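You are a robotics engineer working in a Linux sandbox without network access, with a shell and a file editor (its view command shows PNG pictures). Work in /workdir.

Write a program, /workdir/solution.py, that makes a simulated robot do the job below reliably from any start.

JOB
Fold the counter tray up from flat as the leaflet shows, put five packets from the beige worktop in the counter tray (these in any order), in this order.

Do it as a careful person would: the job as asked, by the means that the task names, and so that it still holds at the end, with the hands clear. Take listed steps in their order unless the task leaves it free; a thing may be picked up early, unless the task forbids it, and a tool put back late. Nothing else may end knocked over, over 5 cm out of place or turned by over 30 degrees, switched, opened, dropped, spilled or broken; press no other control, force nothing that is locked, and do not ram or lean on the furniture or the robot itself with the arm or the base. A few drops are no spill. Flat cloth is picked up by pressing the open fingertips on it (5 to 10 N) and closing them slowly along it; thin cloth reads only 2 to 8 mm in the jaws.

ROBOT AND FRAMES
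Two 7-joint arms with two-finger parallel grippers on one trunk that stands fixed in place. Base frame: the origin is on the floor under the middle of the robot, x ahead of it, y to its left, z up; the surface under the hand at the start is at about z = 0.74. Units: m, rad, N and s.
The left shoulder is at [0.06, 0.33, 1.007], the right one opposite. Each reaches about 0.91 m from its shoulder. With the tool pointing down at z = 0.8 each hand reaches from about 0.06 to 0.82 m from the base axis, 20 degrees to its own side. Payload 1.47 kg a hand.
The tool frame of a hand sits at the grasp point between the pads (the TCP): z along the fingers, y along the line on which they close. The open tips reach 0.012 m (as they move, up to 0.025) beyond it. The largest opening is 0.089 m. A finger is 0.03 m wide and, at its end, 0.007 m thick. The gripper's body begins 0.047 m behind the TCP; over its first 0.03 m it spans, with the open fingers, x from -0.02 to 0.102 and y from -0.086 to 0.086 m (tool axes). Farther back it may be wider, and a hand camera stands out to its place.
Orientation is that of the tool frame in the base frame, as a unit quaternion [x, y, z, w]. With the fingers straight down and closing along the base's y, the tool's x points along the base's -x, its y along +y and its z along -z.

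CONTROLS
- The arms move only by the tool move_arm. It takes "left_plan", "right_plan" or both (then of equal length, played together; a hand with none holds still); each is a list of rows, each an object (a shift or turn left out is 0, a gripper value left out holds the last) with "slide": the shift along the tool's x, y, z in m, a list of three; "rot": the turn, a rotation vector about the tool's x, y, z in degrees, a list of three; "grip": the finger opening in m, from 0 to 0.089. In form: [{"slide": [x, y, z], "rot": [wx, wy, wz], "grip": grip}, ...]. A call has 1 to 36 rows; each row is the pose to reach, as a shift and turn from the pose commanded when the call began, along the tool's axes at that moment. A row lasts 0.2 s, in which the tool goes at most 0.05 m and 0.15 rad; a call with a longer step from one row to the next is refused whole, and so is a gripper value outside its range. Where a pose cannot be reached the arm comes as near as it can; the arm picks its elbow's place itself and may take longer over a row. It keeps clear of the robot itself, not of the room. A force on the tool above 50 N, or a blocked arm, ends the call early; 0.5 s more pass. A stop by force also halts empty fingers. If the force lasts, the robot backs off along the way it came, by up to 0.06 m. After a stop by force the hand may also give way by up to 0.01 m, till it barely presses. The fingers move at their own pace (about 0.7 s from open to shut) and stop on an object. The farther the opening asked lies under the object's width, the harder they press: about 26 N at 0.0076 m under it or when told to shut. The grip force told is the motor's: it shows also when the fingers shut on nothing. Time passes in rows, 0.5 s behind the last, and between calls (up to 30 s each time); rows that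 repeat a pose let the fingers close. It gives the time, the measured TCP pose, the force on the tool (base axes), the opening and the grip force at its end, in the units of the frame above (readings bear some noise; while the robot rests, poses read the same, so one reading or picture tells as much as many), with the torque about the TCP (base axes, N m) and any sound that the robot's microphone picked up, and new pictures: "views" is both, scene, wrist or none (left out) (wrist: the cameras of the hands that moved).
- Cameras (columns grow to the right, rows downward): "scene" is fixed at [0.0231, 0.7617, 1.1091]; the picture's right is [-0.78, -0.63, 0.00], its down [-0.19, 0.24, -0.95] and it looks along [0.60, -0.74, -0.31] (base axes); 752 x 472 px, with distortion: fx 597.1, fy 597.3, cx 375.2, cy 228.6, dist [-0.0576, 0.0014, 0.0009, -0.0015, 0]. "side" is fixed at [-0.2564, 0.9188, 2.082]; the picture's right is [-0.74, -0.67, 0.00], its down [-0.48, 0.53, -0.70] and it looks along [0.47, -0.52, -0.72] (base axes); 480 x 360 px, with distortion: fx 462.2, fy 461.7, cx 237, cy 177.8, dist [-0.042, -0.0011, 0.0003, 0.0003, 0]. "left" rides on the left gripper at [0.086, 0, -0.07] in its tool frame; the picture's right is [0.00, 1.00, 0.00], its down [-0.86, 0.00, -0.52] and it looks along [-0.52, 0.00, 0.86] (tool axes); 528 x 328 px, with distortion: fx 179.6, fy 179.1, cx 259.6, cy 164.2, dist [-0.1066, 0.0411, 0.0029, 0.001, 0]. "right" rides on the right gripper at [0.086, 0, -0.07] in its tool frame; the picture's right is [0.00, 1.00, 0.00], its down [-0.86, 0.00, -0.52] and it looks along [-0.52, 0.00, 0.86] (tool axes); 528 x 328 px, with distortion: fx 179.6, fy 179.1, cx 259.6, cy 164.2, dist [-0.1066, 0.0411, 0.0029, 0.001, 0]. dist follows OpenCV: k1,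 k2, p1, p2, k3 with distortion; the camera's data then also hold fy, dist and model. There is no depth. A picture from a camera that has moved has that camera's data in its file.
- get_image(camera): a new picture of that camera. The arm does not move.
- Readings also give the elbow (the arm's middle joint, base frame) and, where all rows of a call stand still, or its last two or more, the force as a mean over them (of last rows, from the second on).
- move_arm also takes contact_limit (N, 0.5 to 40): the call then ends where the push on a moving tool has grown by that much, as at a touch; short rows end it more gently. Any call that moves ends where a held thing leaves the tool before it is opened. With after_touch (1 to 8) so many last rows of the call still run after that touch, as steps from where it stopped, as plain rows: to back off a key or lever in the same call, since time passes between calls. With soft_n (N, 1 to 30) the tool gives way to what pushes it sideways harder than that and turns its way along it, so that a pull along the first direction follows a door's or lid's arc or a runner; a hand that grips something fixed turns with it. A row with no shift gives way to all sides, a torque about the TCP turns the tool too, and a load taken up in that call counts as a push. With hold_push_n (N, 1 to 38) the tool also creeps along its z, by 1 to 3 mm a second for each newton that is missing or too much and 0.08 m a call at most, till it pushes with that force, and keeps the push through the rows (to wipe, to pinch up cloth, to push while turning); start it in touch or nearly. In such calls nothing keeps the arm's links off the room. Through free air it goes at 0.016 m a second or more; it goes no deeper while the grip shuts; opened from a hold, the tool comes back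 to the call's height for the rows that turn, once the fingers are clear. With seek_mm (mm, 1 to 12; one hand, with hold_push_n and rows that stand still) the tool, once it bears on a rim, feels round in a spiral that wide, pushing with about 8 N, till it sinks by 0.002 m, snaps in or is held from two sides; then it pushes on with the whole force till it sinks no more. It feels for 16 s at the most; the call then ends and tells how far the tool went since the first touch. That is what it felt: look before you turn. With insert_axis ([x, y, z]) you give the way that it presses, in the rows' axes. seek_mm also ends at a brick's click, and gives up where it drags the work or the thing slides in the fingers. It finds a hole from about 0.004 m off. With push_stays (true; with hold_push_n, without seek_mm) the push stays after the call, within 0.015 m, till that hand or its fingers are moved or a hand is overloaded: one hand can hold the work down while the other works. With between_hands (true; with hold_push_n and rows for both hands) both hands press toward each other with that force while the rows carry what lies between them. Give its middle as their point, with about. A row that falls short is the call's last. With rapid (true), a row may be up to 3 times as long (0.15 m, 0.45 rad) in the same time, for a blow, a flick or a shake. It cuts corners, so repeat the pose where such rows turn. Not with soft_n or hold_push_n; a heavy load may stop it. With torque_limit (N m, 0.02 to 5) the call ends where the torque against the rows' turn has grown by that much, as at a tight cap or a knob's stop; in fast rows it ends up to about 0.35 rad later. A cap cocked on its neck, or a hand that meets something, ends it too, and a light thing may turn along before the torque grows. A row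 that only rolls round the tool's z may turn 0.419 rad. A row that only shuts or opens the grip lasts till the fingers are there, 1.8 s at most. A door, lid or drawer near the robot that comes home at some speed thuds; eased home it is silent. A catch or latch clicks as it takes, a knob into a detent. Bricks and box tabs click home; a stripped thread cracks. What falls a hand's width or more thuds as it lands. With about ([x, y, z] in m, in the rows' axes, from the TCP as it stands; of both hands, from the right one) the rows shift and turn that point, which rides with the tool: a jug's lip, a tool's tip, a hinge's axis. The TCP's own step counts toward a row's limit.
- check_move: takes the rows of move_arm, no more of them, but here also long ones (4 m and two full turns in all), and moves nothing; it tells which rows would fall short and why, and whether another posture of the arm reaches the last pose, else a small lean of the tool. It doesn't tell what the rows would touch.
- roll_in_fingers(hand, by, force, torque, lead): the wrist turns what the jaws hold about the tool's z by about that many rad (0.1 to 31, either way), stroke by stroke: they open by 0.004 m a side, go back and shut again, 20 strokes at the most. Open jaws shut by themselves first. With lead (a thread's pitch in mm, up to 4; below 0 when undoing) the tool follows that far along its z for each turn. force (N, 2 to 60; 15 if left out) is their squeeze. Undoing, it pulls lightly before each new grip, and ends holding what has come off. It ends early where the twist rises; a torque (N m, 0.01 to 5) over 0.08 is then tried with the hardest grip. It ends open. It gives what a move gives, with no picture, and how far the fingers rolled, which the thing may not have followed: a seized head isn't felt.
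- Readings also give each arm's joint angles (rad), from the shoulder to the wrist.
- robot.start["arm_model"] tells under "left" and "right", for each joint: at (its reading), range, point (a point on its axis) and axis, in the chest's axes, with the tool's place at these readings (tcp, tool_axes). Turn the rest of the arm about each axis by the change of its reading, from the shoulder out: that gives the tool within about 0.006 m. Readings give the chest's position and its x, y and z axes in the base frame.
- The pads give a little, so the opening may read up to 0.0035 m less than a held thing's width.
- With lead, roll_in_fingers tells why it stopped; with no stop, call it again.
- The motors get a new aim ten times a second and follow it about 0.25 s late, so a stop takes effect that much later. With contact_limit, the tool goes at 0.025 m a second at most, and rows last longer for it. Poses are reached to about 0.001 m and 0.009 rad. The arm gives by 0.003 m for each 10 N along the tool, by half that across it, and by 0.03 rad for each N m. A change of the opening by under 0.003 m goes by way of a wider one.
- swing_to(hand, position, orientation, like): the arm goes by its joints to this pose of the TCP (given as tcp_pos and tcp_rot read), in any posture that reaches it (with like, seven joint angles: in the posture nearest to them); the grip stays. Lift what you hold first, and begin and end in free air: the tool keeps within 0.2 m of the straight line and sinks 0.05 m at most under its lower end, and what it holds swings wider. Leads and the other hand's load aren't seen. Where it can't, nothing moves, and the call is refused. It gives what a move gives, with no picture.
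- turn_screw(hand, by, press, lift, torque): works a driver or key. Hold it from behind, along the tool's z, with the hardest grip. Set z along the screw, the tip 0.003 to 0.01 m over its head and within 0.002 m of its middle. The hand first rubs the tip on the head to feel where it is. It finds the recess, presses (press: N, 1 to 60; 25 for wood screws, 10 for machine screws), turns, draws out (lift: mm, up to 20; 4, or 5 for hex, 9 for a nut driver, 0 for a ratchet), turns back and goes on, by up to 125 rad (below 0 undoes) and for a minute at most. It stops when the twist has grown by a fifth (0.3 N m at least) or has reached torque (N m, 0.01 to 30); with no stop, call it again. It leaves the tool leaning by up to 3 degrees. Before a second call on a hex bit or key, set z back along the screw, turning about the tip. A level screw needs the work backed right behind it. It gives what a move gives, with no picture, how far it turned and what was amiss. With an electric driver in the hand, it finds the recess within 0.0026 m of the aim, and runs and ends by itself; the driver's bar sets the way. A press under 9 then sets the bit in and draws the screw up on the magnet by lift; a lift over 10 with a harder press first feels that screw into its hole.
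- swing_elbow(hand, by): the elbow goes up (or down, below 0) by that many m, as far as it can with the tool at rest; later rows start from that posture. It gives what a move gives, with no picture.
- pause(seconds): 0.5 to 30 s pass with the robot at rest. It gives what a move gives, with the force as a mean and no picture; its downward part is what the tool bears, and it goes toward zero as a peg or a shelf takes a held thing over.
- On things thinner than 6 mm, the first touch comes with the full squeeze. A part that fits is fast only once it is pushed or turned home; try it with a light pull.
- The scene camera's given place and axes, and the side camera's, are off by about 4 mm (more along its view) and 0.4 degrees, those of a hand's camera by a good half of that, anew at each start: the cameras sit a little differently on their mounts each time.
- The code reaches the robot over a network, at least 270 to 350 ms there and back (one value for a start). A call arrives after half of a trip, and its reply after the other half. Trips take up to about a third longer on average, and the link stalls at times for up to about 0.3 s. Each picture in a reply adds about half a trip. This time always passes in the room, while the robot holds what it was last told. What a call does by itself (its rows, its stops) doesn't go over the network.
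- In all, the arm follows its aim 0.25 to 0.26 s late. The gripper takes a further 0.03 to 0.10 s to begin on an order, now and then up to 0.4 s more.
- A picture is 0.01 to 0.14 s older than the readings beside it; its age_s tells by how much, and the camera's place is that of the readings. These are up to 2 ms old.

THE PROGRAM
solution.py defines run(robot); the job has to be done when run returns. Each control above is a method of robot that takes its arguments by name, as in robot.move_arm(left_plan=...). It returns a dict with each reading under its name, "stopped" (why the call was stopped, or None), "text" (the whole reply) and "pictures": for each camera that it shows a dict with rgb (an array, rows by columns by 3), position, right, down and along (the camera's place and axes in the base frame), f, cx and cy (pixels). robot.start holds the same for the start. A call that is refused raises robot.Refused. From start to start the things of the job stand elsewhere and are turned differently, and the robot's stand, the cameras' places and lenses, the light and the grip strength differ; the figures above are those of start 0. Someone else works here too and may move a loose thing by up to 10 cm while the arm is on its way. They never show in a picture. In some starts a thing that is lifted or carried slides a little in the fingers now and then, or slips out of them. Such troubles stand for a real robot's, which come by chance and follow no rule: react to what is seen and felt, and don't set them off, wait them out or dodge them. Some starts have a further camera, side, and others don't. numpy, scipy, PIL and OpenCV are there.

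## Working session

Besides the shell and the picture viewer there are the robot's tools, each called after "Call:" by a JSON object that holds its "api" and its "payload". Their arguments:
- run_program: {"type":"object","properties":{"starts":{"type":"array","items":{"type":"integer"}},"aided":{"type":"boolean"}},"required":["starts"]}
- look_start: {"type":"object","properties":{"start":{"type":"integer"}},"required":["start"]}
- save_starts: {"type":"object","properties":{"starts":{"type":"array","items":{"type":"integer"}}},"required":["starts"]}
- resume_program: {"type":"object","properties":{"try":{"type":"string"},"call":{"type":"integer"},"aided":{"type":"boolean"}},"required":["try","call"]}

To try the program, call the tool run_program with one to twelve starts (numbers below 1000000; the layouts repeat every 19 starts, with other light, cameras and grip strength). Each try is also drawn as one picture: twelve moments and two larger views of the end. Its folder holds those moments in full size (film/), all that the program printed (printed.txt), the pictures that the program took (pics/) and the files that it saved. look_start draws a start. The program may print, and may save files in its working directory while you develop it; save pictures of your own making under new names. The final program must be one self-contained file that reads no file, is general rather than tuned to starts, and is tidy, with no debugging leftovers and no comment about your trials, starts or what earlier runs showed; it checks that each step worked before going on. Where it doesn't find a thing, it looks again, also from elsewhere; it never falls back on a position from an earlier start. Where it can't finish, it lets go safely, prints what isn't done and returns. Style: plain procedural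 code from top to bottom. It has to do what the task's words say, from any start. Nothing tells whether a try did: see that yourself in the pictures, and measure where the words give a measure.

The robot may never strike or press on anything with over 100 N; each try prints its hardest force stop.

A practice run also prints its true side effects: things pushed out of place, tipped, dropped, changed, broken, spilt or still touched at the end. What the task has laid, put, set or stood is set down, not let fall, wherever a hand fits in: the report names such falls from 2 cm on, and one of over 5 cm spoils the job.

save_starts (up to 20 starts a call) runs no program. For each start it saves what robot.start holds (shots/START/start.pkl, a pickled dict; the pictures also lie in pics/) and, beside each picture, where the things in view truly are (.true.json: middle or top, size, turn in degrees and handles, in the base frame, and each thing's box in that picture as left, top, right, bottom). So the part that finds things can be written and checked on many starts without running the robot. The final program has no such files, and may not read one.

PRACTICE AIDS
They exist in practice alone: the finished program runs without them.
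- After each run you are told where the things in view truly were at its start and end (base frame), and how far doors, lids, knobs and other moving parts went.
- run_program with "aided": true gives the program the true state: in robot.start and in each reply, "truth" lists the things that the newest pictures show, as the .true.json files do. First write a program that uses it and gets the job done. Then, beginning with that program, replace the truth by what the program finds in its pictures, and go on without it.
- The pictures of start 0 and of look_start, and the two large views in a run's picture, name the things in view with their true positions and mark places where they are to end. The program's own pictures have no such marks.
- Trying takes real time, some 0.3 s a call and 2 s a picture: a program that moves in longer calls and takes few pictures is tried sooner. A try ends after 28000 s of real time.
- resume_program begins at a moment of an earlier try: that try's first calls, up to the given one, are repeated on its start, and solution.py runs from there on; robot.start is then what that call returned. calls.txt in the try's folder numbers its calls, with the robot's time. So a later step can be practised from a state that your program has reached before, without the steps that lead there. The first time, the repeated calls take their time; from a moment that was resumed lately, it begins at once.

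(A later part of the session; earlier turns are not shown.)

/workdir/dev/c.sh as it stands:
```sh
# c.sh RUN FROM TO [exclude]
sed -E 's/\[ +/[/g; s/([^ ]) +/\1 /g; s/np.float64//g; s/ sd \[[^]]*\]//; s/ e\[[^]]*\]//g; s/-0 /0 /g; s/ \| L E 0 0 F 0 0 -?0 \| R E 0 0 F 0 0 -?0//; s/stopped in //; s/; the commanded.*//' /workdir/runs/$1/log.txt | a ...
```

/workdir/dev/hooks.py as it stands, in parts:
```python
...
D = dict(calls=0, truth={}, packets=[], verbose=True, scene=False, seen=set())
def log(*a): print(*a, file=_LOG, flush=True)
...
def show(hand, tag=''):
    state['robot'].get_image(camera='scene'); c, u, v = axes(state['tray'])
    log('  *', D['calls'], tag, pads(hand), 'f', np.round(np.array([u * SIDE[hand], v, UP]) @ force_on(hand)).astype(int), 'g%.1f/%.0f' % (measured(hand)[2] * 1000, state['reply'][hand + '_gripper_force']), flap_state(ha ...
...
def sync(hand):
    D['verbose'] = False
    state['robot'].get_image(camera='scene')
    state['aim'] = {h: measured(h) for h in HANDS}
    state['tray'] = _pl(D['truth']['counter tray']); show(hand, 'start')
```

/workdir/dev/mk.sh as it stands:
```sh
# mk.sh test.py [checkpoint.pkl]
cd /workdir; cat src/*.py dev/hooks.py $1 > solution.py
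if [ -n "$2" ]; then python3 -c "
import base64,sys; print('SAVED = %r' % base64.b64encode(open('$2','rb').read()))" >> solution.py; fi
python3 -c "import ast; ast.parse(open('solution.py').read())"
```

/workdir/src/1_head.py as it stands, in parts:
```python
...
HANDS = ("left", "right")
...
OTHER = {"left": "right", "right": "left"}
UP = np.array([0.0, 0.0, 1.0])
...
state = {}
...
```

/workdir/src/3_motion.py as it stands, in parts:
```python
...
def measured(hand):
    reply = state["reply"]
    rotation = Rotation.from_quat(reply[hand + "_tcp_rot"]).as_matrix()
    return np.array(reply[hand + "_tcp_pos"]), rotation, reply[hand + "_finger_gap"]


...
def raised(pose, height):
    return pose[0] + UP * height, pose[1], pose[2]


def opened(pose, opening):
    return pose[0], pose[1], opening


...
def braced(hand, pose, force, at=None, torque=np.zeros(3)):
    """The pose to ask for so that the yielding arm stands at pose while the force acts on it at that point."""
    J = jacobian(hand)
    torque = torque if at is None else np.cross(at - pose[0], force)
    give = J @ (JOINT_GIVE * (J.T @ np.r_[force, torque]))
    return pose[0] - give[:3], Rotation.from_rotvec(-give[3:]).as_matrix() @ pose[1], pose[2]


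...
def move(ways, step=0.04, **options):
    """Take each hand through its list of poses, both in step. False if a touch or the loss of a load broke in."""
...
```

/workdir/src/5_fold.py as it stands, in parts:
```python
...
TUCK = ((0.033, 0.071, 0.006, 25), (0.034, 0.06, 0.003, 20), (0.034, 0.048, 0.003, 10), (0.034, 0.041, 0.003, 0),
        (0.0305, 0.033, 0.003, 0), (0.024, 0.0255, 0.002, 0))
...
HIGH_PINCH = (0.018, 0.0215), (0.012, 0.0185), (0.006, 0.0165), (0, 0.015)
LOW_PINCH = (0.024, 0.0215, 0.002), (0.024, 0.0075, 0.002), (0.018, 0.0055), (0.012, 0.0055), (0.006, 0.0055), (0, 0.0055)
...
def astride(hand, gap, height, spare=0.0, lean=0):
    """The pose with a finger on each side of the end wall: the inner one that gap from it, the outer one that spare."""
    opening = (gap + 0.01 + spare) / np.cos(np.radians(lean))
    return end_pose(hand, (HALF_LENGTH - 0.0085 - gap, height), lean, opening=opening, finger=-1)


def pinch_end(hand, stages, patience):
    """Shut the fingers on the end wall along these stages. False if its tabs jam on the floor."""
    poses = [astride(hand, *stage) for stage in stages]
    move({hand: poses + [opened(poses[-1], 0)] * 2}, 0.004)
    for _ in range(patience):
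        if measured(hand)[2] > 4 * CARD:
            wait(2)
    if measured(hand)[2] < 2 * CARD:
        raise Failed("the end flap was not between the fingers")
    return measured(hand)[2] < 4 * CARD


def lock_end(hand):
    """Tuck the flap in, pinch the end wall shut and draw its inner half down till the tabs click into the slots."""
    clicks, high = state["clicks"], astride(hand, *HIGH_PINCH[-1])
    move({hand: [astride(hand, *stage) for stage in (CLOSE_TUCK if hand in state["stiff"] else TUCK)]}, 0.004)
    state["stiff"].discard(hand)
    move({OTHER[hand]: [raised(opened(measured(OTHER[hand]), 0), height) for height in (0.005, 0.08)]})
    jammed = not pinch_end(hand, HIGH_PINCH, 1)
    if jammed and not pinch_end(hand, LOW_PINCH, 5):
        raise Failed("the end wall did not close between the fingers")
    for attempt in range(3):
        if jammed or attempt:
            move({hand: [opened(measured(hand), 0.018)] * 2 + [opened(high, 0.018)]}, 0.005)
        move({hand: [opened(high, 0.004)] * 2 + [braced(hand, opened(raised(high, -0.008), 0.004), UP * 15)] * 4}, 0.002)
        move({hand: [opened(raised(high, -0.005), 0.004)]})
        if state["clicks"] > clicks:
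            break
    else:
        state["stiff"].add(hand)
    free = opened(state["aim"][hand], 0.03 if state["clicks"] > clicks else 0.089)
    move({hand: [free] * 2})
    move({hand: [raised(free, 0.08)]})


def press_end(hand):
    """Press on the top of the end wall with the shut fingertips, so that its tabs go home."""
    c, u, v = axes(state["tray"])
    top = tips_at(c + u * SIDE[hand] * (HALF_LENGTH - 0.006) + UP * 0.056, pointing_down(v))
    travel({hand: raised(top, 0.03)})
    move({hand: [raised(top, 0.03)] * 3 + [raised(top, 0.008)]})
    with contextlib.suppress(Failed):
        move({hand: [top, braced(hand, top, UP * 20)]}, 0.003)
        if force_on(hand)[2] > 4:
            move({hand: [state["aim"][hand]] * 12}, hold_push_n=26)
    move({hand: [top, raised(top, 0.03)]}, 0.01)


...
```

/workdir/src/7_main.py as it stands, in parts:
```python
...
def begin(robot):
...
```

```bash
cd /workdir; for d in runs/121_*; do echo "## $d"; grep -E 'lock_end|pinch_end|press_end|heard.*click|FAILED|gather|== fold_e' $d/log.txt | sed -E 's/\[ +/[/g; s/([^ ]) +/\1 /g; s/ e\[[^]]*\]//g' | awk '{printf "%s;", $0} /FAILED|==/{print ""}' | sed -E 's/ +/ /g; s/lock_end/L/g; s/pinch_end/N/g; s/press_end/P/g; s/\| [lr] f[^;]*//g; s/heard[^;]*/CLICK/g' | cut -c1-900 ; done
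```

```text
## runs/121_start47
== fold_ears('left',) W 88 83 | L E 90 85 F 0 0 0 | R E -35 -8 F 0 0 -0 call 168 t=344;
== fold_ears('right',) W 87 83 | L E 90 85 F 0 0 0 | R E 93 88 F 0 -0 -0 call 190 t=397;
 225 L:3 l f[-2 0 3] g35.7/1 | r e f[-1 0 16] g0.0/22 ; 226 L:5 l e f[-1 -1 3] g35.7/1 ; 227 N:3 l f[-3 1 12] g20.7/27 ; 229 N:3 l f[0 0 0] g9.3/14 ; 230 L:11 l f[-1 0 -1] g17.4/0 ; CLICK; 231 L:12 l f[0 -4 27] g9.0/20 ; 232 L:13 l f[-2 -5 14] g9.0/20 ; 233 L:19 l f[0 0 0] g29.5/0 ; 234 L:20 l f[1 0 0] g29.5/0 ; 236 P:5 l f[0 -1 0] g0.1/22 ; 237 P:7 l f[1 2 7] g0.1/22 ; 238 P:9 l f[0 -8 26] g0.1/23 ; 239 P:10 l f[0 0 1] g0.1/23 ;== fold_end('left',) W 87 86 | L E 90 90 F 90 95 84 | R E 92 87 F 0 0 0 call 242 t=501;
 278 L:3 l e f[1 1 12] g0.1/22 ; 279 L:5 l f[0 0 0] g0.1/23 | r e f[0 -1 4] g36.5/1 ; 280 N:3 r f[1 -2 14] g20.9/25 ; 282 N:3 r f[0 -1 0] g9.2/28 ; 283 L:11 r f[0 0 0] g17.8/0 ; CLICK; 284 L:12 r f[-3 -1 26] g9.0/20 ; 285 L:13 r f[-4 -1 11] g9.0/19 ; 286 L:19 r f[0 0 0] g29.9/0 ; 287 L:20 r f[-1 -1 0] g29.9/0 ; 289 P:5 r f[1 0 0] g0.1/22 ; 290 P:7 r f[3 3 14] g0.1/22 ; 291 P:9 r f[1 1 26] g0.1/22 ; 292 P:10 r f[-1 1 0] g0.1/23 ;== fold_end('right',) W 87 86 | L E 90 90 F 90 95 84 | R E 90 90 F 90 93 86 call 295 t=608;
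## runs/121_start58
== fold_ears('left',) W 82 82 | L E 90 87 F 0 0 0 | R E -8 -7 F 0 -0 -0 call 208 t=420;
== fold_ears('right',) W 80 81 | L E 90 87 F 0 0 0 | R E 92 90 F 0 -0 -0 call 229 t=475;
 263 L:3 l f[-1 1 2] g36.3/1 | r e f[-2 1 12] g0.2/14 ; 264 L:5 r f[0 0 0] g0.2/16 ; 265 N:3 l f[-1 -1 8] g9.3/15 ; 266 L:12 l f[-2 1 18] g9.3/12 ; 267 L:13 l f[0 -2 1] g9.3/11 ; 268 L:11 l f[0 0 -1] g18.4/2 ; 269 L:12 l f[0 -3 19] g9.2/13 ; 270 L:13 l f[0 1 0] g9.2/13 ; 271 L:11 l f[1 1 -1] g18.3/2 ; 272 L:12 l f[2 -2 19] g9.2/13 ; 273 L:13 l f[-1 -2 2] g9.2/12 ; 274 L:19 l f[0 0 -1] g88.9/0 ; 275 L:20 l f[0 0 1] g88.9/0 ; 277 P:5 l f[0 0 1] g0.4/15 ; 278 P:7 l f[-3 3 17] g0.4/15 ; 279 P:9 l f[-2 1 25] g0.4/14 ; 280 P:10 l f[0 0 0] g0.4/16 ;FAILED 280 the tabs did not click [('fold_end', 1034)] W 80 81 | L E 90 87 F 48 37 70 | R E 91 90 F 0 0 -0;
 314 gather_end:5 l f[1 0 1] g57.8/0 | r e f[-1 2 13] g0.0/14 ; 315 L:3 l f[0 0 1] g36.7/1 | r e f[0 1 12] g0.0/14 ; 316 L:5 r f[0 0 0] g0.0/16 ; 317 N:3 l f[-1 0 6] g9.3/19 ; 318 L:12 l f[-3 1 19] g9.3/12 ; 319 L:13 l f[-1 -1 3] g9.3/13 ; 320 L:11 l f[1 1 0] g18.3/1 ; 321 L:12 l f[1 -2 16] g9.1/12 ; 322 L:13 l f[-1 -1 0] g9.1/12 ; 323 L:11 l f[0 0 0] g18.6/2 ; 324 L:12 l f[1 0 17] g9.4/14 ; 325 L:13 l f[1 0 -1] g9.4/14 ; 326 L:19 l f[-1 0 0] g89.0/0 ; 327 L:20 l f[-1 0 0] g89.0/0 ; 329 P:5 l f[-1 -1 0] g0.0/16 ; 330 P:7 l f[-1 1 21] g0.0/14 ; 331 P:9 l f[-2 1 25] g0.0/14 ; 332 P:10 l f[1 0 0] g0.0/16 ;FAILED 332 the tabs did not click [('fold_end', 1034)] W 86 86 | L E 90 87 F 47 38 72 | R E 91 89 F 0 0 -0;
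 366 gather_end:5 l f[2 0 1] g58.5/1 | r e f[-1 0 16] g0.0/14 ; 367 L:3 l f[0 -2 1] g36.8/1 | r e f[-1 1 15] g0.0/14 ; 368 L:5 r f[0 0 0] g0.0/16 ; 369 N:3 l f[-1 1 3] g9.1/18 ; 370 L:12 l f[-1 2 18] g9.1/13 ; 371 L:13 l f[0 -2 4] g9.1/13 ; 372 L:11 l f[0 1 0] g18.5/2 ; 373 L:12 l f[1 -1 12] g9.2/14 ; 374 L:13 l f[0 -1 0] g9.2/13 ; 375 L:11 l f[0 0 0] g18.1/2 ; 376 L:12 l f[0 0 10] g9.2/13 ; 377 L:13 l f[0 1 -1] g9.2/13 ; 378 L:19 l f[0 0 0] g88.7/0 ; 379 L:20 l f[0 1 0] g88.7/0 ; 381 P:5 l f[0 1 2] g0.2/16 ; 382 P:7 l f[1 6 17] g0.2/14 ; 383 P:9 l f[0 -1 28] g0.2/14 ; 384 P:10 l f[0 1 0] g0.2/16 ;FAILED 384 the tabs did not click [('fold_end', 1034)] W 86 87 | L E 90 87 F 52 37 72 | R E 90 89 F 0 0 0;
 420 gather_end:5 l f[1 0 1] g58.8/1 | r e f[-1 2 15] g0.0/14 ; 421 L:3 l f[1 -2 1] g36.7/1 | r e f[-2 3 15] g0.0/14 ; 422 L:5 r f[1 0 0] g0.0/16 ; 423 N:3 l f[-1 1 2] g9.1/19 ; 424 L:12 l f[-1 1 19] g9.1/12 ; 425 L:13 l f[-1 0 4] g9.1/12 ; 426 L:11 l f[0 0 0] g18.5/2 ; 427 L:12 l f[0 -3 21] g9.2/15 ; 428 L:13 l f[0 0 3] g9.2/14 ; 429 L:11 l f[1 1 -1] g18.5/1 ; 430 L:12 l f[2 -3 19] g9.1/13 ; 431 L:13 l f[0 -1 2] g9.1/13 ; 432 L:19 l f[1 -1 -1] g88.9/0 ; 433 L:20 l f[0 -1 0] g88.9/0 ; 435 P:5 l f[0 0 0] g0.0/16 ; 436 P:7 l f[0 3 19] g0.0/14 ; 437 P:9 l f[-1 -1 26] g0.0/14 ; 438 P:10 l f[0 0 1] g0.0/16 ;FAILED 438 the tabs did not click [('fold_end', 1034)] W 86 86 | L E 90 87 F 52 37 72 | R E 90 89 F 0 0 0;
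 472 gather_end:5 l f[1 0 1] g58.1/0 | r e f[0 1 13] g0.0/14 ; 473 L:3 l f[1 -1 0] g36.4/0 | r e f[-1 1 14] g0.0/15 ; 474 L:5 r f[0 1 0] g0.0/16 ; 475 N:3 l f[0 -1 2] g9.1/20 ; 476 L:12 l f[-1 2 18] g9.1/13 ; 477 L:13 l f[-1 -1 4] g9.1/13 ; 478 L:11 l f[0 0 0] g18.3/2 ; 479 L:12 l f[1 -3 20] g8.9/14 ; 480 L:13 l f[0 0 1] g8.9/14 ; 481 L:11 l f[0 -1 -2] g18.4/2 ; 482 L:12 l f[1 -4 18] g9.1/12 ; 483 L:13 l f[-1 -1 0] g9.1/13 ; 484 L:19 l f[0 0 1] g88.9/0 ; 485 L:20 l f[0 0 0] g88.9/0 ; 487 P:5 l f[0 1 0] g0.0/16 ; 488 P:7 l f[-1 2 16] g0.0/15 ; 489 P:9 l f[-1 -1 26] g0.0/14 ; 490 P:10 l f[0 -1 0] g0.0/16 ;FAILED 490 the tabs did not click [('fold_end', 1034)] W 86 86 | L E 90 87 F 52 38 72 | R E 90 88 F 0 0 0;
 521 gather_end:5 l f[1 0 -2] g57.9/1 | r e f[1 1 11] g0.2/14 ; 522 L:3 l f[0 0 2] g36.2/0 | r e f[0 1 12] g0.2/14 ; 523 L:5 r f[0 0 1] g0.2/14 ; 524 N:3 l f[1 0 0] g9.2/18 ; 525 L:12 l f[2 1 18] g9.2/12 ; 526 L:13 l f[0 -1 1] g9.2/12 ; 527 L:11 l f[0 0 0] g18.5/1 ; 528 L:12 l f[0 -2 15] g8.9/14 ; 529 L:13 l f[-1 1 0] g8.9/14 ; 530 L:11 l f[0 0 0] g18.3/1 ; 531 L:12 l f[0 -2 19] g9.2/13 ; 532 L:13 l f[0 -1 3] g9.2/13 ; 533 L:19 l f[-1 1 0] g88.7/0 ; 534 L:20 l f[0 1 1] g88.7/0 ; 536 P:5 l f[0 0 0] g0.0/15 ; 537 P:7 l f[-3 1 19] g0.0/13 ; 538 P:9 l f[-2 -3 25] g0.0/14 ; 539 P:10 l f[0 0 0] g0.0/15 ;FAILED 539 the tabs did not click [('fold_end', 1034)] W 86 86 | L E 90 87 F 46 38 72 | R E 90 88 F 0 0 0;
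## runs/121_start59
FAILED 17 the fingers closed on no packet [('make_room', 1215), ('g', 1421), ('park', 1156), ('pick', 1115)] W ? ? | L E 0 0 F 0 0 0 | R E 0 0 F 0 0 0;
== fold_ears('left',) W 84 84 | L E 90 86 F 0 0 -0 | R E -12 -11 F 0 0 -0 call 187 t=367;
== fold_ears('right',) W 83 83 | L E 90 86 F 0 0 -0 | R E 91 89 F 0 -0 -0 call 207 t=419;
 240 L:3 l f[-2 0 4] g36.1/1 | r e f[-1 1 11] g0.0/22 ; 241 L:5 l e f[0 0 4] g36.1/1 ; 242 N:3 l f[-1 0 10] g20.7/26 ; 244 N:3 l f[0 1 3] g9.1/18 ; 245 L:11 l f[0 0 -1] g17.5/0 ; 246 L:12 l f[2 -3 22] g9.5/19 ; CLICK; 247 L:13 l f[4 -2 11] g9.1/19 ; 248 L:19 l f[0 0 0] g29.7/0 ; 249 L:20 l f[1 0 0] g29.7/0 ; 251 P:5 l f[0 0 0] g0.0/23 ; 252 P:7 l f[-3 3 12] g0.0/21 ; 253 P:9 l f[-1 -2 27] g0.0/22 ; 254 P:10 l f[-1 1 0] g0.0/22 ;== fold_end('left',) W 86 86 | L E 90 90 F 90 94 85 | R E 90 88 F 0 -0 0 call 257 t=521;
 294 L:3 l e f[0 0 16] g0.0/22 ; 295 L:5 l f[0 -1 0] g0.0/22 | r e f[0 1 3] g36.3/1 ; 296 N:3 r f[3 -2 11] g20.8/26 ; 298 N:3 r f[0 0 -1] g9.0/28 ; 299 L:11 r f[0 -1 0] g18.8/2 ; 300 L:12 r f[0 0 2] g9.4/20 ; 301 L:13 r f[0 1 0] g9.4/20 ; 302 L:11 r f[0 -1 0] g18.1/0 ; 303 L:12 r f[1 -4 22] g9.4/19 ; 304 L:13 r f[0 -5 12] g9.4/19 ; 305 L:11 r f[0 0 0] g17.8/0 ; CLICK; 306 L:12 r f[0 -4 21] g9.4/16 ; 307 L:13 r f[0 -2 9] g9.4/16 ; 308 L:19 r f[1 0 0] g29.3/0 ; 309 L:20 r f[1 1 0] g29.3/0 ; 311 P:5 r f[0 1 0] g0.2/22 ; 312 P:7 r f[-1 3 10] g0.2/22 ; 313 P:9 r f[2 -7 26] g0.2/22 ; 314 P:10 r f[1 -1 0] g0.2/23 ;== fold_end('right',) W 86 86 | L E 90 90 F 90 94 85 | R E 90 90 F 90 93 86 call 317 t=637;
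FAILED 343 a packet slipped out of the fingers [('fill_tray', 1292), ('stow', 1277), ('set_down', 1126)] W 86 86 | L E 90 90 F 90 94 85 | R E 90 90 F 90 93 86;
## runs/121_start62
FAILED 17 the fingers closed on no packet [('make_room', 1215), ('g', 1421), ('park', 1156), ('pick', 1115)] W ? ? | L E 0 0 F 0 0 0 | R E 0 0 F 0 0 0;
== fold_ears('left',) W 82 84 | L E 89 87 F 0 0 0 | R E -13 -10 F 0 0 0 call 188 t=392;
== fold_ears('right',) W 84 82 | L E 89 87 F 0 0 0 | R E 91 90 F 0 -0 -0 call 208 t=443;
 241 L:3 l f[-3 1 1] g36.5/1 | r e f[0 0 13] g0.0/21 ; 242 L:5 r f[0 0 0] g0.0/22 ; 243 N:3 l f[-2 -2 13] g19.9/25 ; 245 N:3 l f[0 0 2] g9.2/26 ; 246 L:11 l f[-1 0 0] g18.6/0 ; CLICK; 247 L:12 l f[0 1 19] g9.2/16 ; 248 L:13 l f[0 0 4] g9.2/15 ; 249 L:19 l f[0 0 0] g29.7/0 ; 250 L:20 l f[0 -1 0] g29.7/0 ; 252 P:5 l f[-1 0 0] g0.0/22 ; 253 P:7 l f[-3 2 14] g0.0/21 ; 254 P:9 l f[0 -2 27] g0.0/21 ; 255 P:10 l f[0 0 -1] g0.0/22 ;== fold_end('left',) W 84 86 | L E 90 90 F 90 94 85 | R E 90 89 F 0 -0 0 call 258 t=547;
 291 L:3 l e f[1 -1 15] g0.0/21 ; 292 L:5 l f[0 0 1] g0.0/22 ; 293 N:3 r f[2 -1 10] g21.0/25 ; 295 N:3 r f[0 1 -1] g9.2/22 ; 296 L:11 r f[0 0 0] g18.1/0 ; CLICK; 297 L:12 r f[0 -2 20] g9.6/18 ; 298 L:13 r f[-1 -4 9] g9.2/19 ; 299 L:19 r f[0 0 0] g29.4/0 ; 300 L:20 r f[-1 -1 0] g29.4/0 ; 303 P:5 r f[0 1 1] g0.0/22 ; 304 P:7 r f[1 3 9] g0.0/21 ; 305 P:9 r f[-1 -6 26] g0.0/21 ; 306 P:10 r f[-1 0 1] g0.0/22 ;== fold_end('right',) W 86 86 | L E 90 90 F 90 94 85 | R E 90 90 F 90 93 86 call 309 t=652;
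## runs/121_start63
== fold_ears('left',) W 84 83 | L E 89 88 F 0 0 -0 | R E -13 -8 F 0 0 0 call 204 t=405;
== fold_ears('right',) W 82 82 | L E 89 88 F 0 0 -0 | R E 91 91 F 0 0 -0 call 227 t=459;
 261 L:3 l f[0 -1 4] g35.6/1 | r e f[-3 0 13] g0.2/22 ; 262 L:5 l e f[-1 -1 4] g35.6/1 ; 263 N:3 l f[-6 -3 17] g20.7/26 ; 265 N:3 l f[0 -1 0] g9.3/19 ; 266 L:11 l f[0 0 0] g18.2/0 ; 267 L:12 l f[3 -2 23] g9.5/20 ; 268 L:13 l f[2 -2 8] g9.5/19 ; 269 L:11 l f[1 1 1] g17.3/0 ; CLICK; 270 L:12 l f[2 -1 24] g9.1/16 ; 271 L:13 l f[3 -5 12] g9.1/15 ; 272 L:19 l f[0 0 1] g29.5/0 ; 273 L:20 l f[-1 0 -1] g29.5/0 ; 275 P:5 l f[0 0 0] g0.0/23 ; 276 P:7 l f[0 3 9] g0.0/24 ; 277 P:9 l f[3 -4 26] g0.0/22 ; 278 P:10 l f[0 1 0] g0.0/23 ;== fold_end('left',) W 86 86 | L E 90 90 F 89 90 90 | R E 90 90 F 0 0 0 call 281 t=570;
 315 L:3 l e f[1 1 13] g0.0/22 ; 316 L:5 l f[0 0 0] g0.0/23 ; 317 N:3 r f[4 -2 10] g20.3/25 ; 319 N:3 r f[-1 -1 3] g9.4/21 ; 320 L:11 r f[0 1 0] g18.2/0 ; CLICK; 321 L:12 r f[-3 -4 26] g9.0/19 ; 322 L:13 r f[-3 -1 9] g9.3/19 ; 323 L:19 r f[-1 0 0] g29.4/0 ; 324 L:20 r f[1 1 0] g29.4/0 ; 326 P:5 r f[0 0 -1] g0.0/23 ; 327 P:7 r f[2 1 12] g0.0/23 ; 328 P:9 r f[-1 -3 27] g0.0/22 ; 329 P:10 r f[0 0 0] g0.0/23 ;== fold_end('right',) W 86 86 | L E 90 90 F 89 90 90 | R E 90 90 F 90 95 84 call 332 t=675;
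## runs/121_start68
== fold_ears('left',) W 80 84 | L E 90 87 F 0 -0 -0 | R E -10 -9 F 0 0 -0 call 180 t=378;
== fold_ears('right',) W 81 82 | L E 90 87 F 0 -0 -0 | R E 93 87 F 0 0 -0 call 199 t=429;
 233 L:3 l f[-1 -1 4] g36.7/0 | r e f[-3 0 14] g0.0/22 ; 234 L:5 l e f[-2 1 2] g36.7/1 ; 235 N:3 l f[-2 0 13] g21.0/26 ; 237 N:3 l f[0 0 0] g9.1/22 ; 238 L:11 l f[1 -1 0] g18.4/0 ; CLICK; 239 L:12 l f[-1 -4 23] g9.4/20 ; 240 L:13 l f[1 -3 9] g9.4/20 ; 241 L:19 l f[0 0 0] g29.5/0 ; 242 L:20 l f[0 0 0] g29.5/0 ; 244 P:5 l f[0 -1 0] g0.2/23 ; 245 P:7 l f[-1 3 13] g0.2/22 ; 246 P:9 l f[-1 -2 26] g0.2/22 ; 247 P:10 l f[-1 0 0] g0.2/22 ;== fold_end('left',) W 81 86 | L E 90 90 F 90 94 85 | R E 92 86 F 1 0 0 call 250 t=533;
 283 L:3 l e f[0 2 14] g0.3/22 ; 284 L:5 l f[0 -1 1] g0.3/22 ; 285 N:3 r f[3 -2 14] g19.9/28 ; 287 N:3 r f[0 -1 6] g9.1/16 ; 288 L:11 r f[1 -1 0] g17.5/0 ; CLICK; 289 L:12 r f[-1 -2 24] g9.4/20 ; 290 L:13 r f[-2 -2 10] g9.4/20 ; 291 L:19 r f[0 -1 0] g29.6/0 ; 292 L:20 r f[0 0 0] g29.6/0 ; 294 P:5 r f[0 1 0] g0.0/23 ; 295 P:7 r f[2 4 14] g0.0/22 ; 296 P:9 r f[0 -1 25] g0.0/23 ; 297 P:10 r f[0 0 0] g0.0/23 ;== fold_end('right',) W 86 86 | L E 90 90 F 90 94 86 | R E 90 90 F 90 95 84 call 300 t=635;
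```

```bash
cd /workdir; for d in runs/121_* runs/110_start59 runs/110_start58 runs/110_start47; do echo "## $d"; awk '/== fold_ears\(.right/{p=1} /== fold_end\(.right/{p=0} p && /located/{print}' $d/log.txt | grep -E 'F -?[0-9] -?[0-9]+ [1-9][0-9]* ' | sed -E 's/.*err (\[[^]]*\]).*\|\|/\1/' | head -2;  grep -E 'roll_end' $d/log.txt | head -8 | sed -E 's/ e\[[^]]*\]//g; s/ +/ /g; s/\| r f[^|]*$//' | tr '\n' ';' | cut -c1-500; echo; done; ls runs/121_start58/*.pkl runs/121_start68/*.pkl
```

```text
## runs/121_start47
[ 1.2  0.4 -0.3] W 87 83 | L E 90 85 F 0 3 11 | R E 93 88 F 0 0 0
 219 roll_end:10 l f[-1 0 0] g55.5/0 | r e f[3 1 12] g0.0/22 ; 220 roll_end:12 l f[3 -1 0] g56.1/1 | r e f[2 2 12] g0.0/22 ; 222 roll_end:15 l f[3 -1 3] g56.1/1 | r e f[-1 0 15] g0.0/22 ; 223 roll_end:18 l f[-1 0 4] g0.1/22 | r e f[1 0 14] g0.0/22 ; 224 roll_end:19 l f[-1 0 2] g58.3/1 | r e f[0 1 14] g0.0/22 ; 272 roll_end:10 l e f[0 1 12] g0.1/22 ; 273 roll_end:12 l e f[0 2 13] g0.1/22 ; 275 roll_end:15 l e f[1 1 13] g0.1/22 ;

## runs/121_start58
[-0.3 -1.7 -0.3] W 80 81 | L E 90 87 F 0 1 12 | R E 92 90 F -0 0 -0
 257 roll_end:10 l f[-1 0 -1] g56.1/0 | r e f[1 2 11] g0.2/14 ; 258 roll_end:12 l f[4 -1 1] g57.3/3 | r e f[-1 0 12] g0.2/14 ; 260 roll_end:15 l f[4 0 3] g56.8/2 | r e f[-2 1 12] g0.2/14 ; 261 roll_end:18 l f[0 0 4] g0.0/14 | r e f[-1 1 12] g0.2/14 ; 262 roll_end:19 l f[0 0 2] g58.2/1 | r e f[-1 1 14] g0.2/14 ;

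## runs/121_start59
[ 1.1  0.2 -0.1] W 83 83 | L E 90 86 F 0 1 16 | R E 91 89 F 0 -0 0
 234 roll_end:10 l f[0 0 0] g55.9/0 | r e f[1 2 11] g0.0/22 ; 235 roll_end:12 l f[4 0 1] g56.2/2 | r e f[-1 0 11] g0.0/22 ; 237 roll_end:15 l f[3 -1 3] g56.3/2 | r e f[-1 1 11] g0.0/22 ; 238 roll_end:18 l f[0 -1 4] g0.0/22 | r e f[-2 -1 12] g0.0/22 ; 239 roll_end:19 l f[0 0 2] g58.4/1 | r e f[-2 0 12] g0.0/22 ; 288 roll_end:10 l e f[0 0 16] g0.0/22 ; 289 roll_end:12 l e f[1 -1 15] g0.0/22 ; 291 roll_end:15 l e f[0 0 15] g0.0/22 ;

## runs/121_start62
[ 0.1 -0.1 -0.4] W 84 82 | L E 89 87 F 0 3 13 | R E 91 90 F 0 -0 0
 235 roll_end:10 l f[0 0 1] g56.5/0 | r e f[1 0 14] g0.0/21 ; 236 roll_end:12 l f[3 0 1] g56.9/2 | r e f[1 1 13] g0.0/21 ; 238 roll_end:15 l f[4 -1 3] g56.9/2 | r e f[0 0 12] g0.0/21 ; 239 roll_end:18 l f[0 -1 4] g0.0/22 | r e f[1 1 13] g0.0/21 ; 240 roll_end:19 l f[-1 0 3] g58.0/1 | r e f[1 1 12] g0.0/21 ; 285 roll_end:10 l e f[-1 0 14] g0.0/21 ; 286 roll_end:12 l e f[-1 -1 14] g0.0/21 ; 288 roll_end:15 l e f[0 1 14] g0.0/21 ;

## runs/121_start63
[-0.2 -0.  -0. ] W 82 82 | L E 89 88 F 1 1 11 | R E 91 91 F 0 -0 0
 254 roll_end:10 l f[0 0 0] g55.6/0 | r e f[1 5 12] g0.2/23 ; 255 roll_end:12 l f[1 0 0] g55.9/1 | r e f[0 3 12] g0.2/22 ; 256 roll_end:12 l f[5 -1 0] g56.3/2 | r e f[0 2 13] g0.2/22 ; 258 roll_end:15 l f[2 0 1] g56.3/2 | r e f[-3 1 14] g0.2/22 ; 259 roll_end:18 l f[-1 -1 4] g0.0/22 | r e f[-2 0 14] g0.2/22 ; 260 roll_end:19 l f[-1 -1 4] g58.1/1 | r e f[-2 0 13] g0.2/22 ; 309 roll_end:10 l e f[1 1 12] g0.0/22 ; 310 roll_end:12 l e f[0 0 13] g0.0/22 ;

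## runs/121_start68
[ 0.4 -0.2  0.5] W 81 82 | L E 90 87 F 0 2 12 | R E 93 87 F 0 -0 0
 227 roll_end:10 l f[0 0 0] g56.0/0 | r e f[2 2 11] g0.0/22 ; 228 roll_end:12 l f[4 -2 1] g56.9/2 | r e f[0 2 13] g0.0/22 ; 230 roll_end:15 l f[3 -1 3] g56.9/2 | r e f[0 1 15] g0.0/22 ; 231 roll_end:18 l f[-1 0 3] g0.1/21 | r e f[-1 0 14] g0.0/22 ; 232 roll_end:19 l f[-1 0 2] g58.1/1 | r e f[-1 -1 12] g0.0/22 ; 277 roll_end:10 l e f[-1 2 13] g0.3/22 ; 278 roll_end:12 l e f[-2 2 12] g0.3/22 ; 280 roll_end:15 l e f[-1 1 13] g0.3/22 ;

## runs/110_start59
[ 0.  -0.3  0.3] W 83 82 | L E 91 86 F -0 0 16 | R E 90 90 F 0 -0 0
 220 roll_end:10 l f[-1 0 0] g55.7/0 | r e f[1 2 12] g0.1/22 ; 221 roll_end:12 l f[4 0 2] g57.1/2 | r e f[0 1 13] g0.1/22 ; 223 roll_end:15 l f[4 0 3] g56.7/2 | r e f[-1 0 13] g0.1/22 ; 224 roll_end:18 l f[-1 1 4] g0.0/21 | r e f[-1 0 13] g0.1/22 ; 225 roll_end:19 l f[0 0 2] g58.3/1 | r e f[-1 1 13] g0.1/22 ;

## runs/110_start58
[ 0.3 -0.4  0.6] W 83 86 | L E 90 89 F 0 3 12 | R E 91 88 F 0 -0 0
 269 roll_end:10 l f[0 0 1] g56.5/0 | r e f[2 2 13] g0.0/14 ; 270 roll_end:12 l f[4 -1 -1] g57.2/2 | r e f[1 2 14] g0.0/14 ; 272 roll_end:15 l f[3 0 2] g57.2/2 | r e f[-1 1 15] g0.0/14 ; 273 roll_end:18 l f[-1 0 4] g0.0/16 | r e f[-1 1 16] g0.0/13 ; 274 roll_end:19 l f[1 0 1] g58.2/0 | r e f[-1 2 16] g0.0/14 ; 318 roll_end:10 l e f[-2 1 13] g0.0/14 ; 319 roll_end:12 l e f[0 0 14] g0.0/14 ; 321 roll_end:15 l e f[0 0 14] g0.0/14 ;

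## runs/110_start47
[1.7 1.3 0.3] W 81 83 | L E 90 86 F 0 2 11 | R E 91 87 F 0 -0 0
 239 roll_end:10 l f[0 0 1] g56.3/0 | r e f[1 1 11] g0.1/22 ; 240 roll_end:12 l f[4 -1 0] g57.2/2 | r e f[0 1 13] g0.1/22 ; 242 roll_end:15 l f[4 0 2] g57.2/2 | r e f[-2 1 13] g0.1/22 ; 243 roll_end:18 l f[-1 0 5] g0.2/23 | r e f[-2 0 14] g0.1/22 ; 244 roll_end:19 l f[0 0 3] g58.1/1 | r e f[-2 0 12] g0.1/21 ; 340 roll_end:10 l e f[0 2 11] g0.0/22 ; 341 roll_end:12 l e f[0 2 13] g0.0/22 ; 342 roll_end:12 l e f[1 1 12] g0.0/22 ;

runs/121_start58/cp_14.pkl
runs/121_start58/cp_164.pkl
runs/121_start58/cp_187.pkl
runs/121_start58/cp_208.pkl
runs/121_start58/cp_229.pkl
runs/121_start58/cp_59.pkl
runs/121_start68/cp_12.pkl
runs/121_start68/cp_154.pkl
runs/121_start68/cp_158.pkl
runs/121_start68/cp_180.pkl
runs/121_start68/cp_199.pkl
runs/121_start68/cp_250.pkl
runs/121_start68/cp_300.pkl
runs/121_start68/cp_373.pkl
runs/121_start68/cp_55.pkl
runs/121_start68/inside_373.pkl
```

```bash
cd /workdir; cat > dev/t.py <<'EOF'
D['dump'] = False
def run(robot):
    begin(robot)
    hand = [h for h in HANDS if measured(h)[2] > 0.03][0]; sync(hand)
    for st in TUCK:
        move({hand: [astride(hand, *st)]}, 0.004); show(hand, str(st))
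    move({OTHER[hand]: [raised(opened(measured(OTHER[hand]), 0), height) for height in (0.005, 0.08)]})
    for st in HIGH_PINCH:
        move({hand: [astride(hand, *st)]}, 0.004); show(hand, str(st))
    move({hand: [opened(state['aim'][hand], 0)] * 2}); show(hand, 'shut')
    log(state['clicks'])
EOF
sh dev/mk.sh dev/t.py runs/121_start58/cp_229.pkl
```

```text
(no output)
```

Call:
{"api": "resume_program", "payload": {"try": "121_start58", "call": 262, "aided": true}}

```text
start 58: the program ran to its end; ended at 569 s after 28 calls; force stops 0; side effects: counter tray left side is still touched; counter tray left inner is still touched; picture: runs/122_start58/film.png
truly, at the start (base frame, m): counter tray middle [0.637, 0.084, 0.741], turned -128.0 degrees; packet middle [0.708, 0.396, 0.76], turned -71.0 degrees; counter tray inside top [0.641, 0.081, 0.743], turned -128.0 degrees; packet middle [0.62, -0.347, 0.76], turned -93.0 degrees; packet middle [0.595, 0.409, 0.76], turned -118.0 degrees; packet middle [0.503, -0.229, 0.76], turned -59.0 degrees; packet middle [0.509, 0.39, 0.76], turned -82.0 degrees; counter tray right inner wall middle [0.489, -0.104, 0.741], turned to 0.0 degrees (shut 90.0, open 0.0); counter tray right wall top middle [0.508, -0.081, 0.741], turned to 0.0 degrees (shut 90.0, open 0.0); counter tray right outer wall middle [0.526, -0.058, 0.741], turned to 0.0 degrees (shut 90.0, open 0.0); counter tray right front ear middle [0.443, 0.002, 0.741], turned to 0.0 degrees (shut 90.0, open 0.0); counter tray right back ear middle [0.603, -0.124, 0.741], turned to 0.0 degrees (shut 90.0, open 0.0); counter tray front wall middle [0.556, 0.148, 0.741], turned to 0.0 degrees (shut 90.0, open 0.0); counter tray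 left front ear middle [0.671, 0.292, 0.741], turned to 0.0 degrees (shut 90.0, open 0.0); counter tray back wall middle [0.718, 0.02, 0.741], turned to 0.0 degrees (shut 90.0, open 0.0)
truly, at the end (base frame, m): counter tray middle [0.549, -0.053, 0.742], turned -96.0 degrees; packet middle [0.578, -0.438, 0.76], turned -58.0 degrees; counter tray inside top [0.552, -0.054, 0.743], turned -96.0 degrees; packet middle [0.696, -0.376, 0.76], turned -93.0 degrees; packet middle [0.595, 0.409, 0.76], turned -118.0 degrees; packet middle [0.509, 0.39, 0.76], turned -82.0 degrees; packet middle [0.708, 0.396, 0.76], turned -71.0 degrees; counter tray left inner wall middle [0.564, 0.093, 0.771], turned to 117.1 degrees (shut 90.0, open 0.0); counter tray left outer wall middle [0.565, 0.099, 0.768], turned to 90.3 degrees (shut 90.0, open 0.0); counter tray left wall top middle [0.564, 0.096, 0.796], turned to 62.6 degrees (shut 90.0, open 0.0); counter tray left back ear middle [0.609, 0.091, 0.77], turned to 89.9 degrees (shut 90.0, open 0.0); counter tray left front ear middle [0.52, 0.101, 0.77], turned to 89.9 degrees (shut 90.0, open 0.0); counter tray right front ear middle [0.488, -0.198, 0.77], turned to 89.8 degrees (shut 90.0, open 0.0); counter tray right back ear middle [0.577, -0.206, 0.77], turned to 91.1 degrees (shut 90.0, open 0.0); counter tray right outer wall middle [0.529, -0.232, 0.742], turned to 0.2 degrees (shut 90.0, open 0.0); counter tray front wall middle [0.47, -0.045, 0.768], turned to 84.1 degrees (shut 90.0, open 0.0)
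truly, parts that move: counter tray right inner wall turns from 90 (shut) to 0 (open) degrees: 0 at the start, 0 to 0.1 on the way, -0 at the end; counter tray right wall top turns from 90 (shut) to 0 (open) degrees: 0 at the start, 0 to 0.1 on the way, -0 at the end; counter tray right outer wall turns from 90 (shut) to 0 (open) degrees: 0 at the start, 0 to 0.2 on the way, 0.2 at the end; counter tray right front ear turns from 90 (shut) to 0 (open) degrees: 0 at the start, -19.1 to 153.8 on the way, 89.8 at the end; counter tray right back ear turns from 90 (shut) to 0 (open) degrees: 0 at the start, -20.6 to 155.5 on the way, 91.1 at the end; counter tray front wall turns from 90 (shut) to 0 (open) degrees: 0 at the start, 0 to 144.5 on the way, 84.1 at the end; counter tray left front ear turns from 90 (shut) to 0 (open) degrees: 0 at the start, -19.1 to 149.6 on the way, 89.9 at the end; counter tray back wall turns from 90 (shut) to 0 (open) degrees: 0 at the start, 0 to 145.1 on the way, 80.5 at the end
```

Call:
{"api": "resume_program", "payload": {"try": "121_start68", "call": 232, "aided": true}}

```text
start 68: the program ran to its end; ended at 520 s after 27 calls; force stops 0; side effects: counter tray left side is still touched; counter tray left inner is still touched; picture: runs/123_start68/film.png
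truly, at the start (base frame, m): counter tray middle [0.554, -0.014, 0.741], turned -92.0 degrees; packet middle [0.693, 0.258, 0.76], turned -98.0 degrees; counter tray inside top [0.558, -0.014, 0.743], turned -92.0 degrees; packet middle [0.473, 0.312, 0.76], turned -98.0 degrees; packet middle [0.448, -0.35, 0.76], turned -110.0 degrees; packet middle [0.69, -0.396, 0.76], turned -114.0 degrees; packet middle [0.385, 0.3, 0.76], turned -92.0 degrees; counter tray right front ear middle [0.447, -0.195, 0.741], turned to 0.0 degrees (shut 90.0, open 0.0); counter tray right outer wall middle [0.548, -0.194, 0.741], turned to 0.0 degrees (shut 90.0, open 0.0); counter tray right wall top middle [0.548, -0.224, 0.741], turned to 0.0 degrees (shut 90.0, open 0.0); counter tray left front ear middle [0.457, 0.173, 0.741], turned to 0.0 degrees (shut 90.0, open 0.0); counter tray right inner wall middle [0.547, -0.253, 0.741], turned to 0.0 degrees (shut 90.0, open 0.0); counter tray front wall middle [0.45, -0.011, 0.741], turned to 0.0 degrees (shut 90.0, open 0.0); counter tray left wall top middle [0.56, 0.196, 0.741], turned to 0.0 degrees (shut 90.0, open 0.0); counter tray left outer wall middle [0.559, 0.166, 0.741], turned to 0.0 degrees (shut 90.0, open 0.0); counter tray left inner wall middle [0.56, 0.225, 0.741], turned to 0.0 degrees (shut 90.0, open 0.0)
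truly, at the end (base frame, m): counter tray middle [0.499, -0.008, 0.741], turned -101.0 degrees; packet middle [0.43, -0.378, 0.76], turned -111.0 degrees; counter tray inside top [0.503, -0.009, 0.743], turned -101.0 degrees; packet middle [0.477, 0.342, 0.76], turned -98.0 degrees; packet middle [0.385, 0.3, 0.76], turned -92.0 degrees; packet middle [0.69, -0.396, 0.76], turned -114.0 degrees; packet middle [0.693, 0.258, 0.76], turned -98.0 degrees; counter tray left wall top middle [0.529, 0.14, 0.794], turned to 92.9 degrees (shut 90.0, open 0.0); counter tray left inner wall middle [0.526, 0.128, 0.77], turned to 68.5 degrees (shut 90.0, open 0.0); counter tray left outer wall middle [0.529, 0.143, 0.768], turned to 88.9 degrees (shut 90.0, open 0.0); counter tray left back ear middle [0.572, 0.13, 0.769], turned to 89.5 degrees (shut 90.0, open 0.0); counter tray left front ear middle [0.486, 0.148, 0.769], turned to 89.5 degrees (shut 90.0, open 0.0); counter tray right front ear middle [0.425, -0.148, 0.769], turned to 86.4 degrees (shut 90.0, open 0.0); counter tray right back ear middle [0.512, -0.162, 0.769], turned to 92.5 degrees (shut 90.0, open 0.0); counter tray right outer wall middle [0.463, -0.185, 0.742], turned to 0.1 degrees (shut 90.0, open 0.0); counter tray front wall middle [0.422, 0.007, 0.768], turned to 86.1 degrees (shut 90.0, open 0.0)
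truly, parts that move: counter tray right front ear turns from 90 (shut) to 0 (open) degrees: 0 at the start, -22.4 to 149.9 on the way, 86.4 at the end; counter tray right outer wall turns from 90 (shut) to 0 (open) degrees: 0 at the start, 0 to 0.1 on the way, 0.1 at the end; counter tray right wall top turns from 90 (shut) to 0 (open) degrees: 0 at the start, 0 to 0 on the way, -0 at the end; counter tray left front ear turns from 90 (shut) to 0 (open) degrees: 0 at the start, -22.4 to 148.4 on the way, 89.5 at the end; counter tray right inner wall turns from 90 (shut) to 0 (open) degrees: 0 at the start, 0 to 0 on the way, 0 at the end; counter tray front wall turns from 90 (shut) to 0 (open) degrees: 0 at the start, 0 to 145.7 on the way, 86.1 at the end; counter tray left wall top turns from 90 (shut) to 0 (open) degrees: 0 at the start, 0 to 97.9 on the way, 92.9 at the end; counter tray left outer wall turns from 90 (shut) to 0 (open) degrees: 0 at the start, -0.1 to 92.7 on the way, 88.9 at the end
```

```bash
cd /workdir; cat runs/122_*/log.txt runs/123_*/log.txt | cut -c1-220
```

```text
  * 232 start in(115,72) out(171,57) lean 15 f [-1  0  2] g58.2/1 F 91 42 28 edge(101,76) E 93 93 tilt 0 z -0.5 tray [0. 0. 0.]
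  * 234 (0.033, 0.071, 0.006, 25) in(113,70) out(162,48) lean 25 f [ 1 -1  2] g53.9/0 F 92 45 27 edge(99,74) E 97 98 tilt 0 z -0.5 tray [0. 0. 0.]
  * 236 (0.034, 0.06, 0.003, 20) in(111,61) out(158,44) lean 20 f [-1 -1  4] g50.0/1 F 91 56 29 edge(96,61) E 96 96 tilt 0 z -0.5 tray [0. 0. 0.]
  * 238 (0.034, 0.048, 0.003, 10) in(111,50) out(159,42) lean 10 f [-1  0  4] g48.0/1 F 91 59 43 edge(97,47) E 96 96 tilt 0 z -0.5 tray [0. 0. 0.]
  * 240 (0.034, 0.041, 0.003, 0) in(110,43) out(159,43) lean -0 f [0 0 3] g48.8/1 F 91 60 52 edge(100,38) E 95 95 tilt 0 z -0.5 tray [0. 0. 0.]
  * 242 (0.0305, 0.033, 0.003, 0) in(114,36) out(158,36) lean -0 f [1 0 4] g43.7/1 F 91 63 61 edge(105,29) E 94 94 tilt 0 z -0.5 tray [0. 0. 0.]
  * 244 (0.024, 0.0255, 0.002, 0) in(119,28) out(155,28) lean -0 f [-1  0  3] g36.4/1 F 91 64 73 edge(113,21) E 93 93 tilt 0 z -0.5 tray [0. 0. 0.]
  * 247 (0.018, 0.0215) in(128,21) out(156,21) lean -0 f [-1  0  1] g28.0/0 F 88 63 89 edge(125,15) E 89 89 tilt 0 z -0.5 tray [2. 1. 0.]
  * 249 (0.012, 0.0185) in(135,19) out(155,19) lean 0 f [-1  0  2] g20.1/2 F 89 65 99 edge(133,10) E 90 90 tilt 0 z -0.5 tray [1. 2. 0.]
      STOP 250 stopped in row 1 (left hand): the held thing left the tool; the commanded pose is now the measured one
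  * 252 (0.006, 0.0165) in(139,17) out(155,17) lean 0 f [ 1 -1  0] g16.9/3 F 89 64 105 edge(137,9) E 90 90 tilt 0 z 0.5 tray [1. 0. 0.]
      STOP 253 stopped in row 1 (left hand): the held thing left the tool; the commanded pose is now the measured one
  * 255 (0, 0.015) in(145,16) out(154,16) lean 0 f [0 0 3] g9.1/3 F 90 62 117 edge(146,8) E 90 90 tilt 0 z -0.5 tray [1. 1. 0.]
  * 257 shut in(145,16) out(154,16) lean 0 f [ 1 -2  2] g9.1/20 F 90 63 117 edge(146,8) E 90 90 tilt 0 z -0.5 tray [2. 1. 0.]
0
  * 232 start in(116,74) out(172,58) lean 15 f [0 0 3] g58.2/1 F 91 42 27 edge(101,77) E 93 92 tilt 0 z -0.5 tray [0. 0. 0.]
  * 234 (0.033, 0.071, 0.006, 25) in(113,71) out(162,48) lean 25 f [ 1 -1  1] g54.0/0 F 91 45 26 edge(99,74) E 95 96 tilt 0 z -0.5 tray [0. 0. 0.]
  * 236 (0.034, 0.06, 0.003, 20) in(111,61) out(158,44) lean 20 f [0 0 3] g50.3/1 F 91 58 28 edge(96,61) E 96 96 tilt 0 z -0.5 tray [0. 0. 0.]
  * 238 (0.034, 0.048, 0.003, 10) in(111,50) out(158,41) lean 10 f [ 1 -1  4] g48.0/1 F 91 66 35 edge(97,46) E 96 96 tilt 0 z -0.5 tray [0. 0. 0.]
  * 240 (0.034, 0.041, 0.003, 0) in(110,42) out(158,42) lean 0 f [-1  0  3] g48.0/0 F 91 69 43 edge(100,38) E 95 95 tilt 0 z -0.5 tray [0. 0. 0.]
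  * 242 (0.0305, 0.033, 0.003, 0) in(113,34) out(157,34) lean -0 f [0 1 2] g44.0/0 F 91 80 43 edge(104,28) E 93 93 tilt 0 z -0.5 tray [0. 0. 0.]
  * 244 (0.024, 0.0255, 0.002, 0) in(121,26) out(156,26) lean -0 f [-1  1  4] g34.7/1 F 89 95 44 edge(114,18) E 90 90 tilt 0 z -0.5 tray [0. 0. 0.]
      STOP 246 stopped in row 2 (left hand): the held thing left the tool; the commanded pose is now the measured one
  * 248 (0.018, 0.0215) in(127,24) out(155,24) lean 0 f [-1 -2  2] g27.9/3 F 89 98 50 edge(120,12) E 90 90 tilt 0 z -0.5 tray [0. 1. 0.]
  * 250 (0.012, 0.0185) in(135,23) out(156,23) lean 0 f [ 0 -1  6] g20.9/5 F 89 98 62 edge(129,8) E 90 90 tilt 0 z -0.5 tray [1. 3. 0.]
  * 252 (0.006, 0.0165) in(135,23) out(156,22) lean 0 f [-2 -2 10] g20.9/18 F 89 97 63 edge(129,8) E 90 90 tilt 0 z -0.5 tray [-1.  1.  0.]
  * 254 (0, 0.015) in(135,23) out(155,22) lean 1 f [-3 -2 15] g20.1/26 F 89 94 68 edge(130,8) E 90 90 tilt 0 z -0.5 tray [-1.  0.  0.]
  * 256 shut in(135,23) out(155,22) lean 1 f [-2 -2 12] g20.1/25 F 89 93 68 edge(130,8) E 90 90 tilt 0 z -0.5 tray [-1.  0.  0.]
0
```

```bash
cd /workdir; cat > dev/t.py <<'EOF'
D['dump'] = False
def run(robot):
    begin(robot)
    hand = [h for h in HANDS if measured(h)[2] > 0.03][0]; sync(hand)
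    for st in ((0.033, 0.071, 0.006, 25), (0.015, 0.068, 0.004, 32), (-0.0015, 0.065, 0.004, 38), (-0.0015, 0.058, 0.004, 38), (-0.0015, 0.054, 0.004, 38), (-0.0015, 0.05, 0.004, 38), (0.008, 0.046, 0.003, 30), (0.016, 0.034, 0.003, 15), (0.024, 0.0215, 0.002, 0)):
        move({hand: [astride(hand, *st)]}, 0.004); show(hand, str(st))
    move({OTHER[hand]: [raised(opened(measured(OTHER[hand]), 0), height) for height in (0.005, 0.08)]})
    pinch_end(hand, LOW_PINCH, 5); show(hand, 'pinched')
    high = astride(hand, *HIGH_PINCH[-1])
    for _ in range(3):
        move({hand: [opened(measured(hand), 0.018)] * 2 + [opened(high, 0.018)]}, 0.005); show(hand, 'regrip')
        move({hand: [opened(high, 0.004)] * 2 + [braced(hand, opened(raised(high, -0.008), 0.004), UP * 15)] * 4}, 0.002); show(hand, 'drawn')
        move({hand: [opened(raised(high, -0.005), 0.004)]})
        if state['clicks']: break
    log(state['clicks'])
EOF
sh dev/mk.sh dev/t.py runs/121_start58/cp_229.pkl
```

```text
(no output)
```

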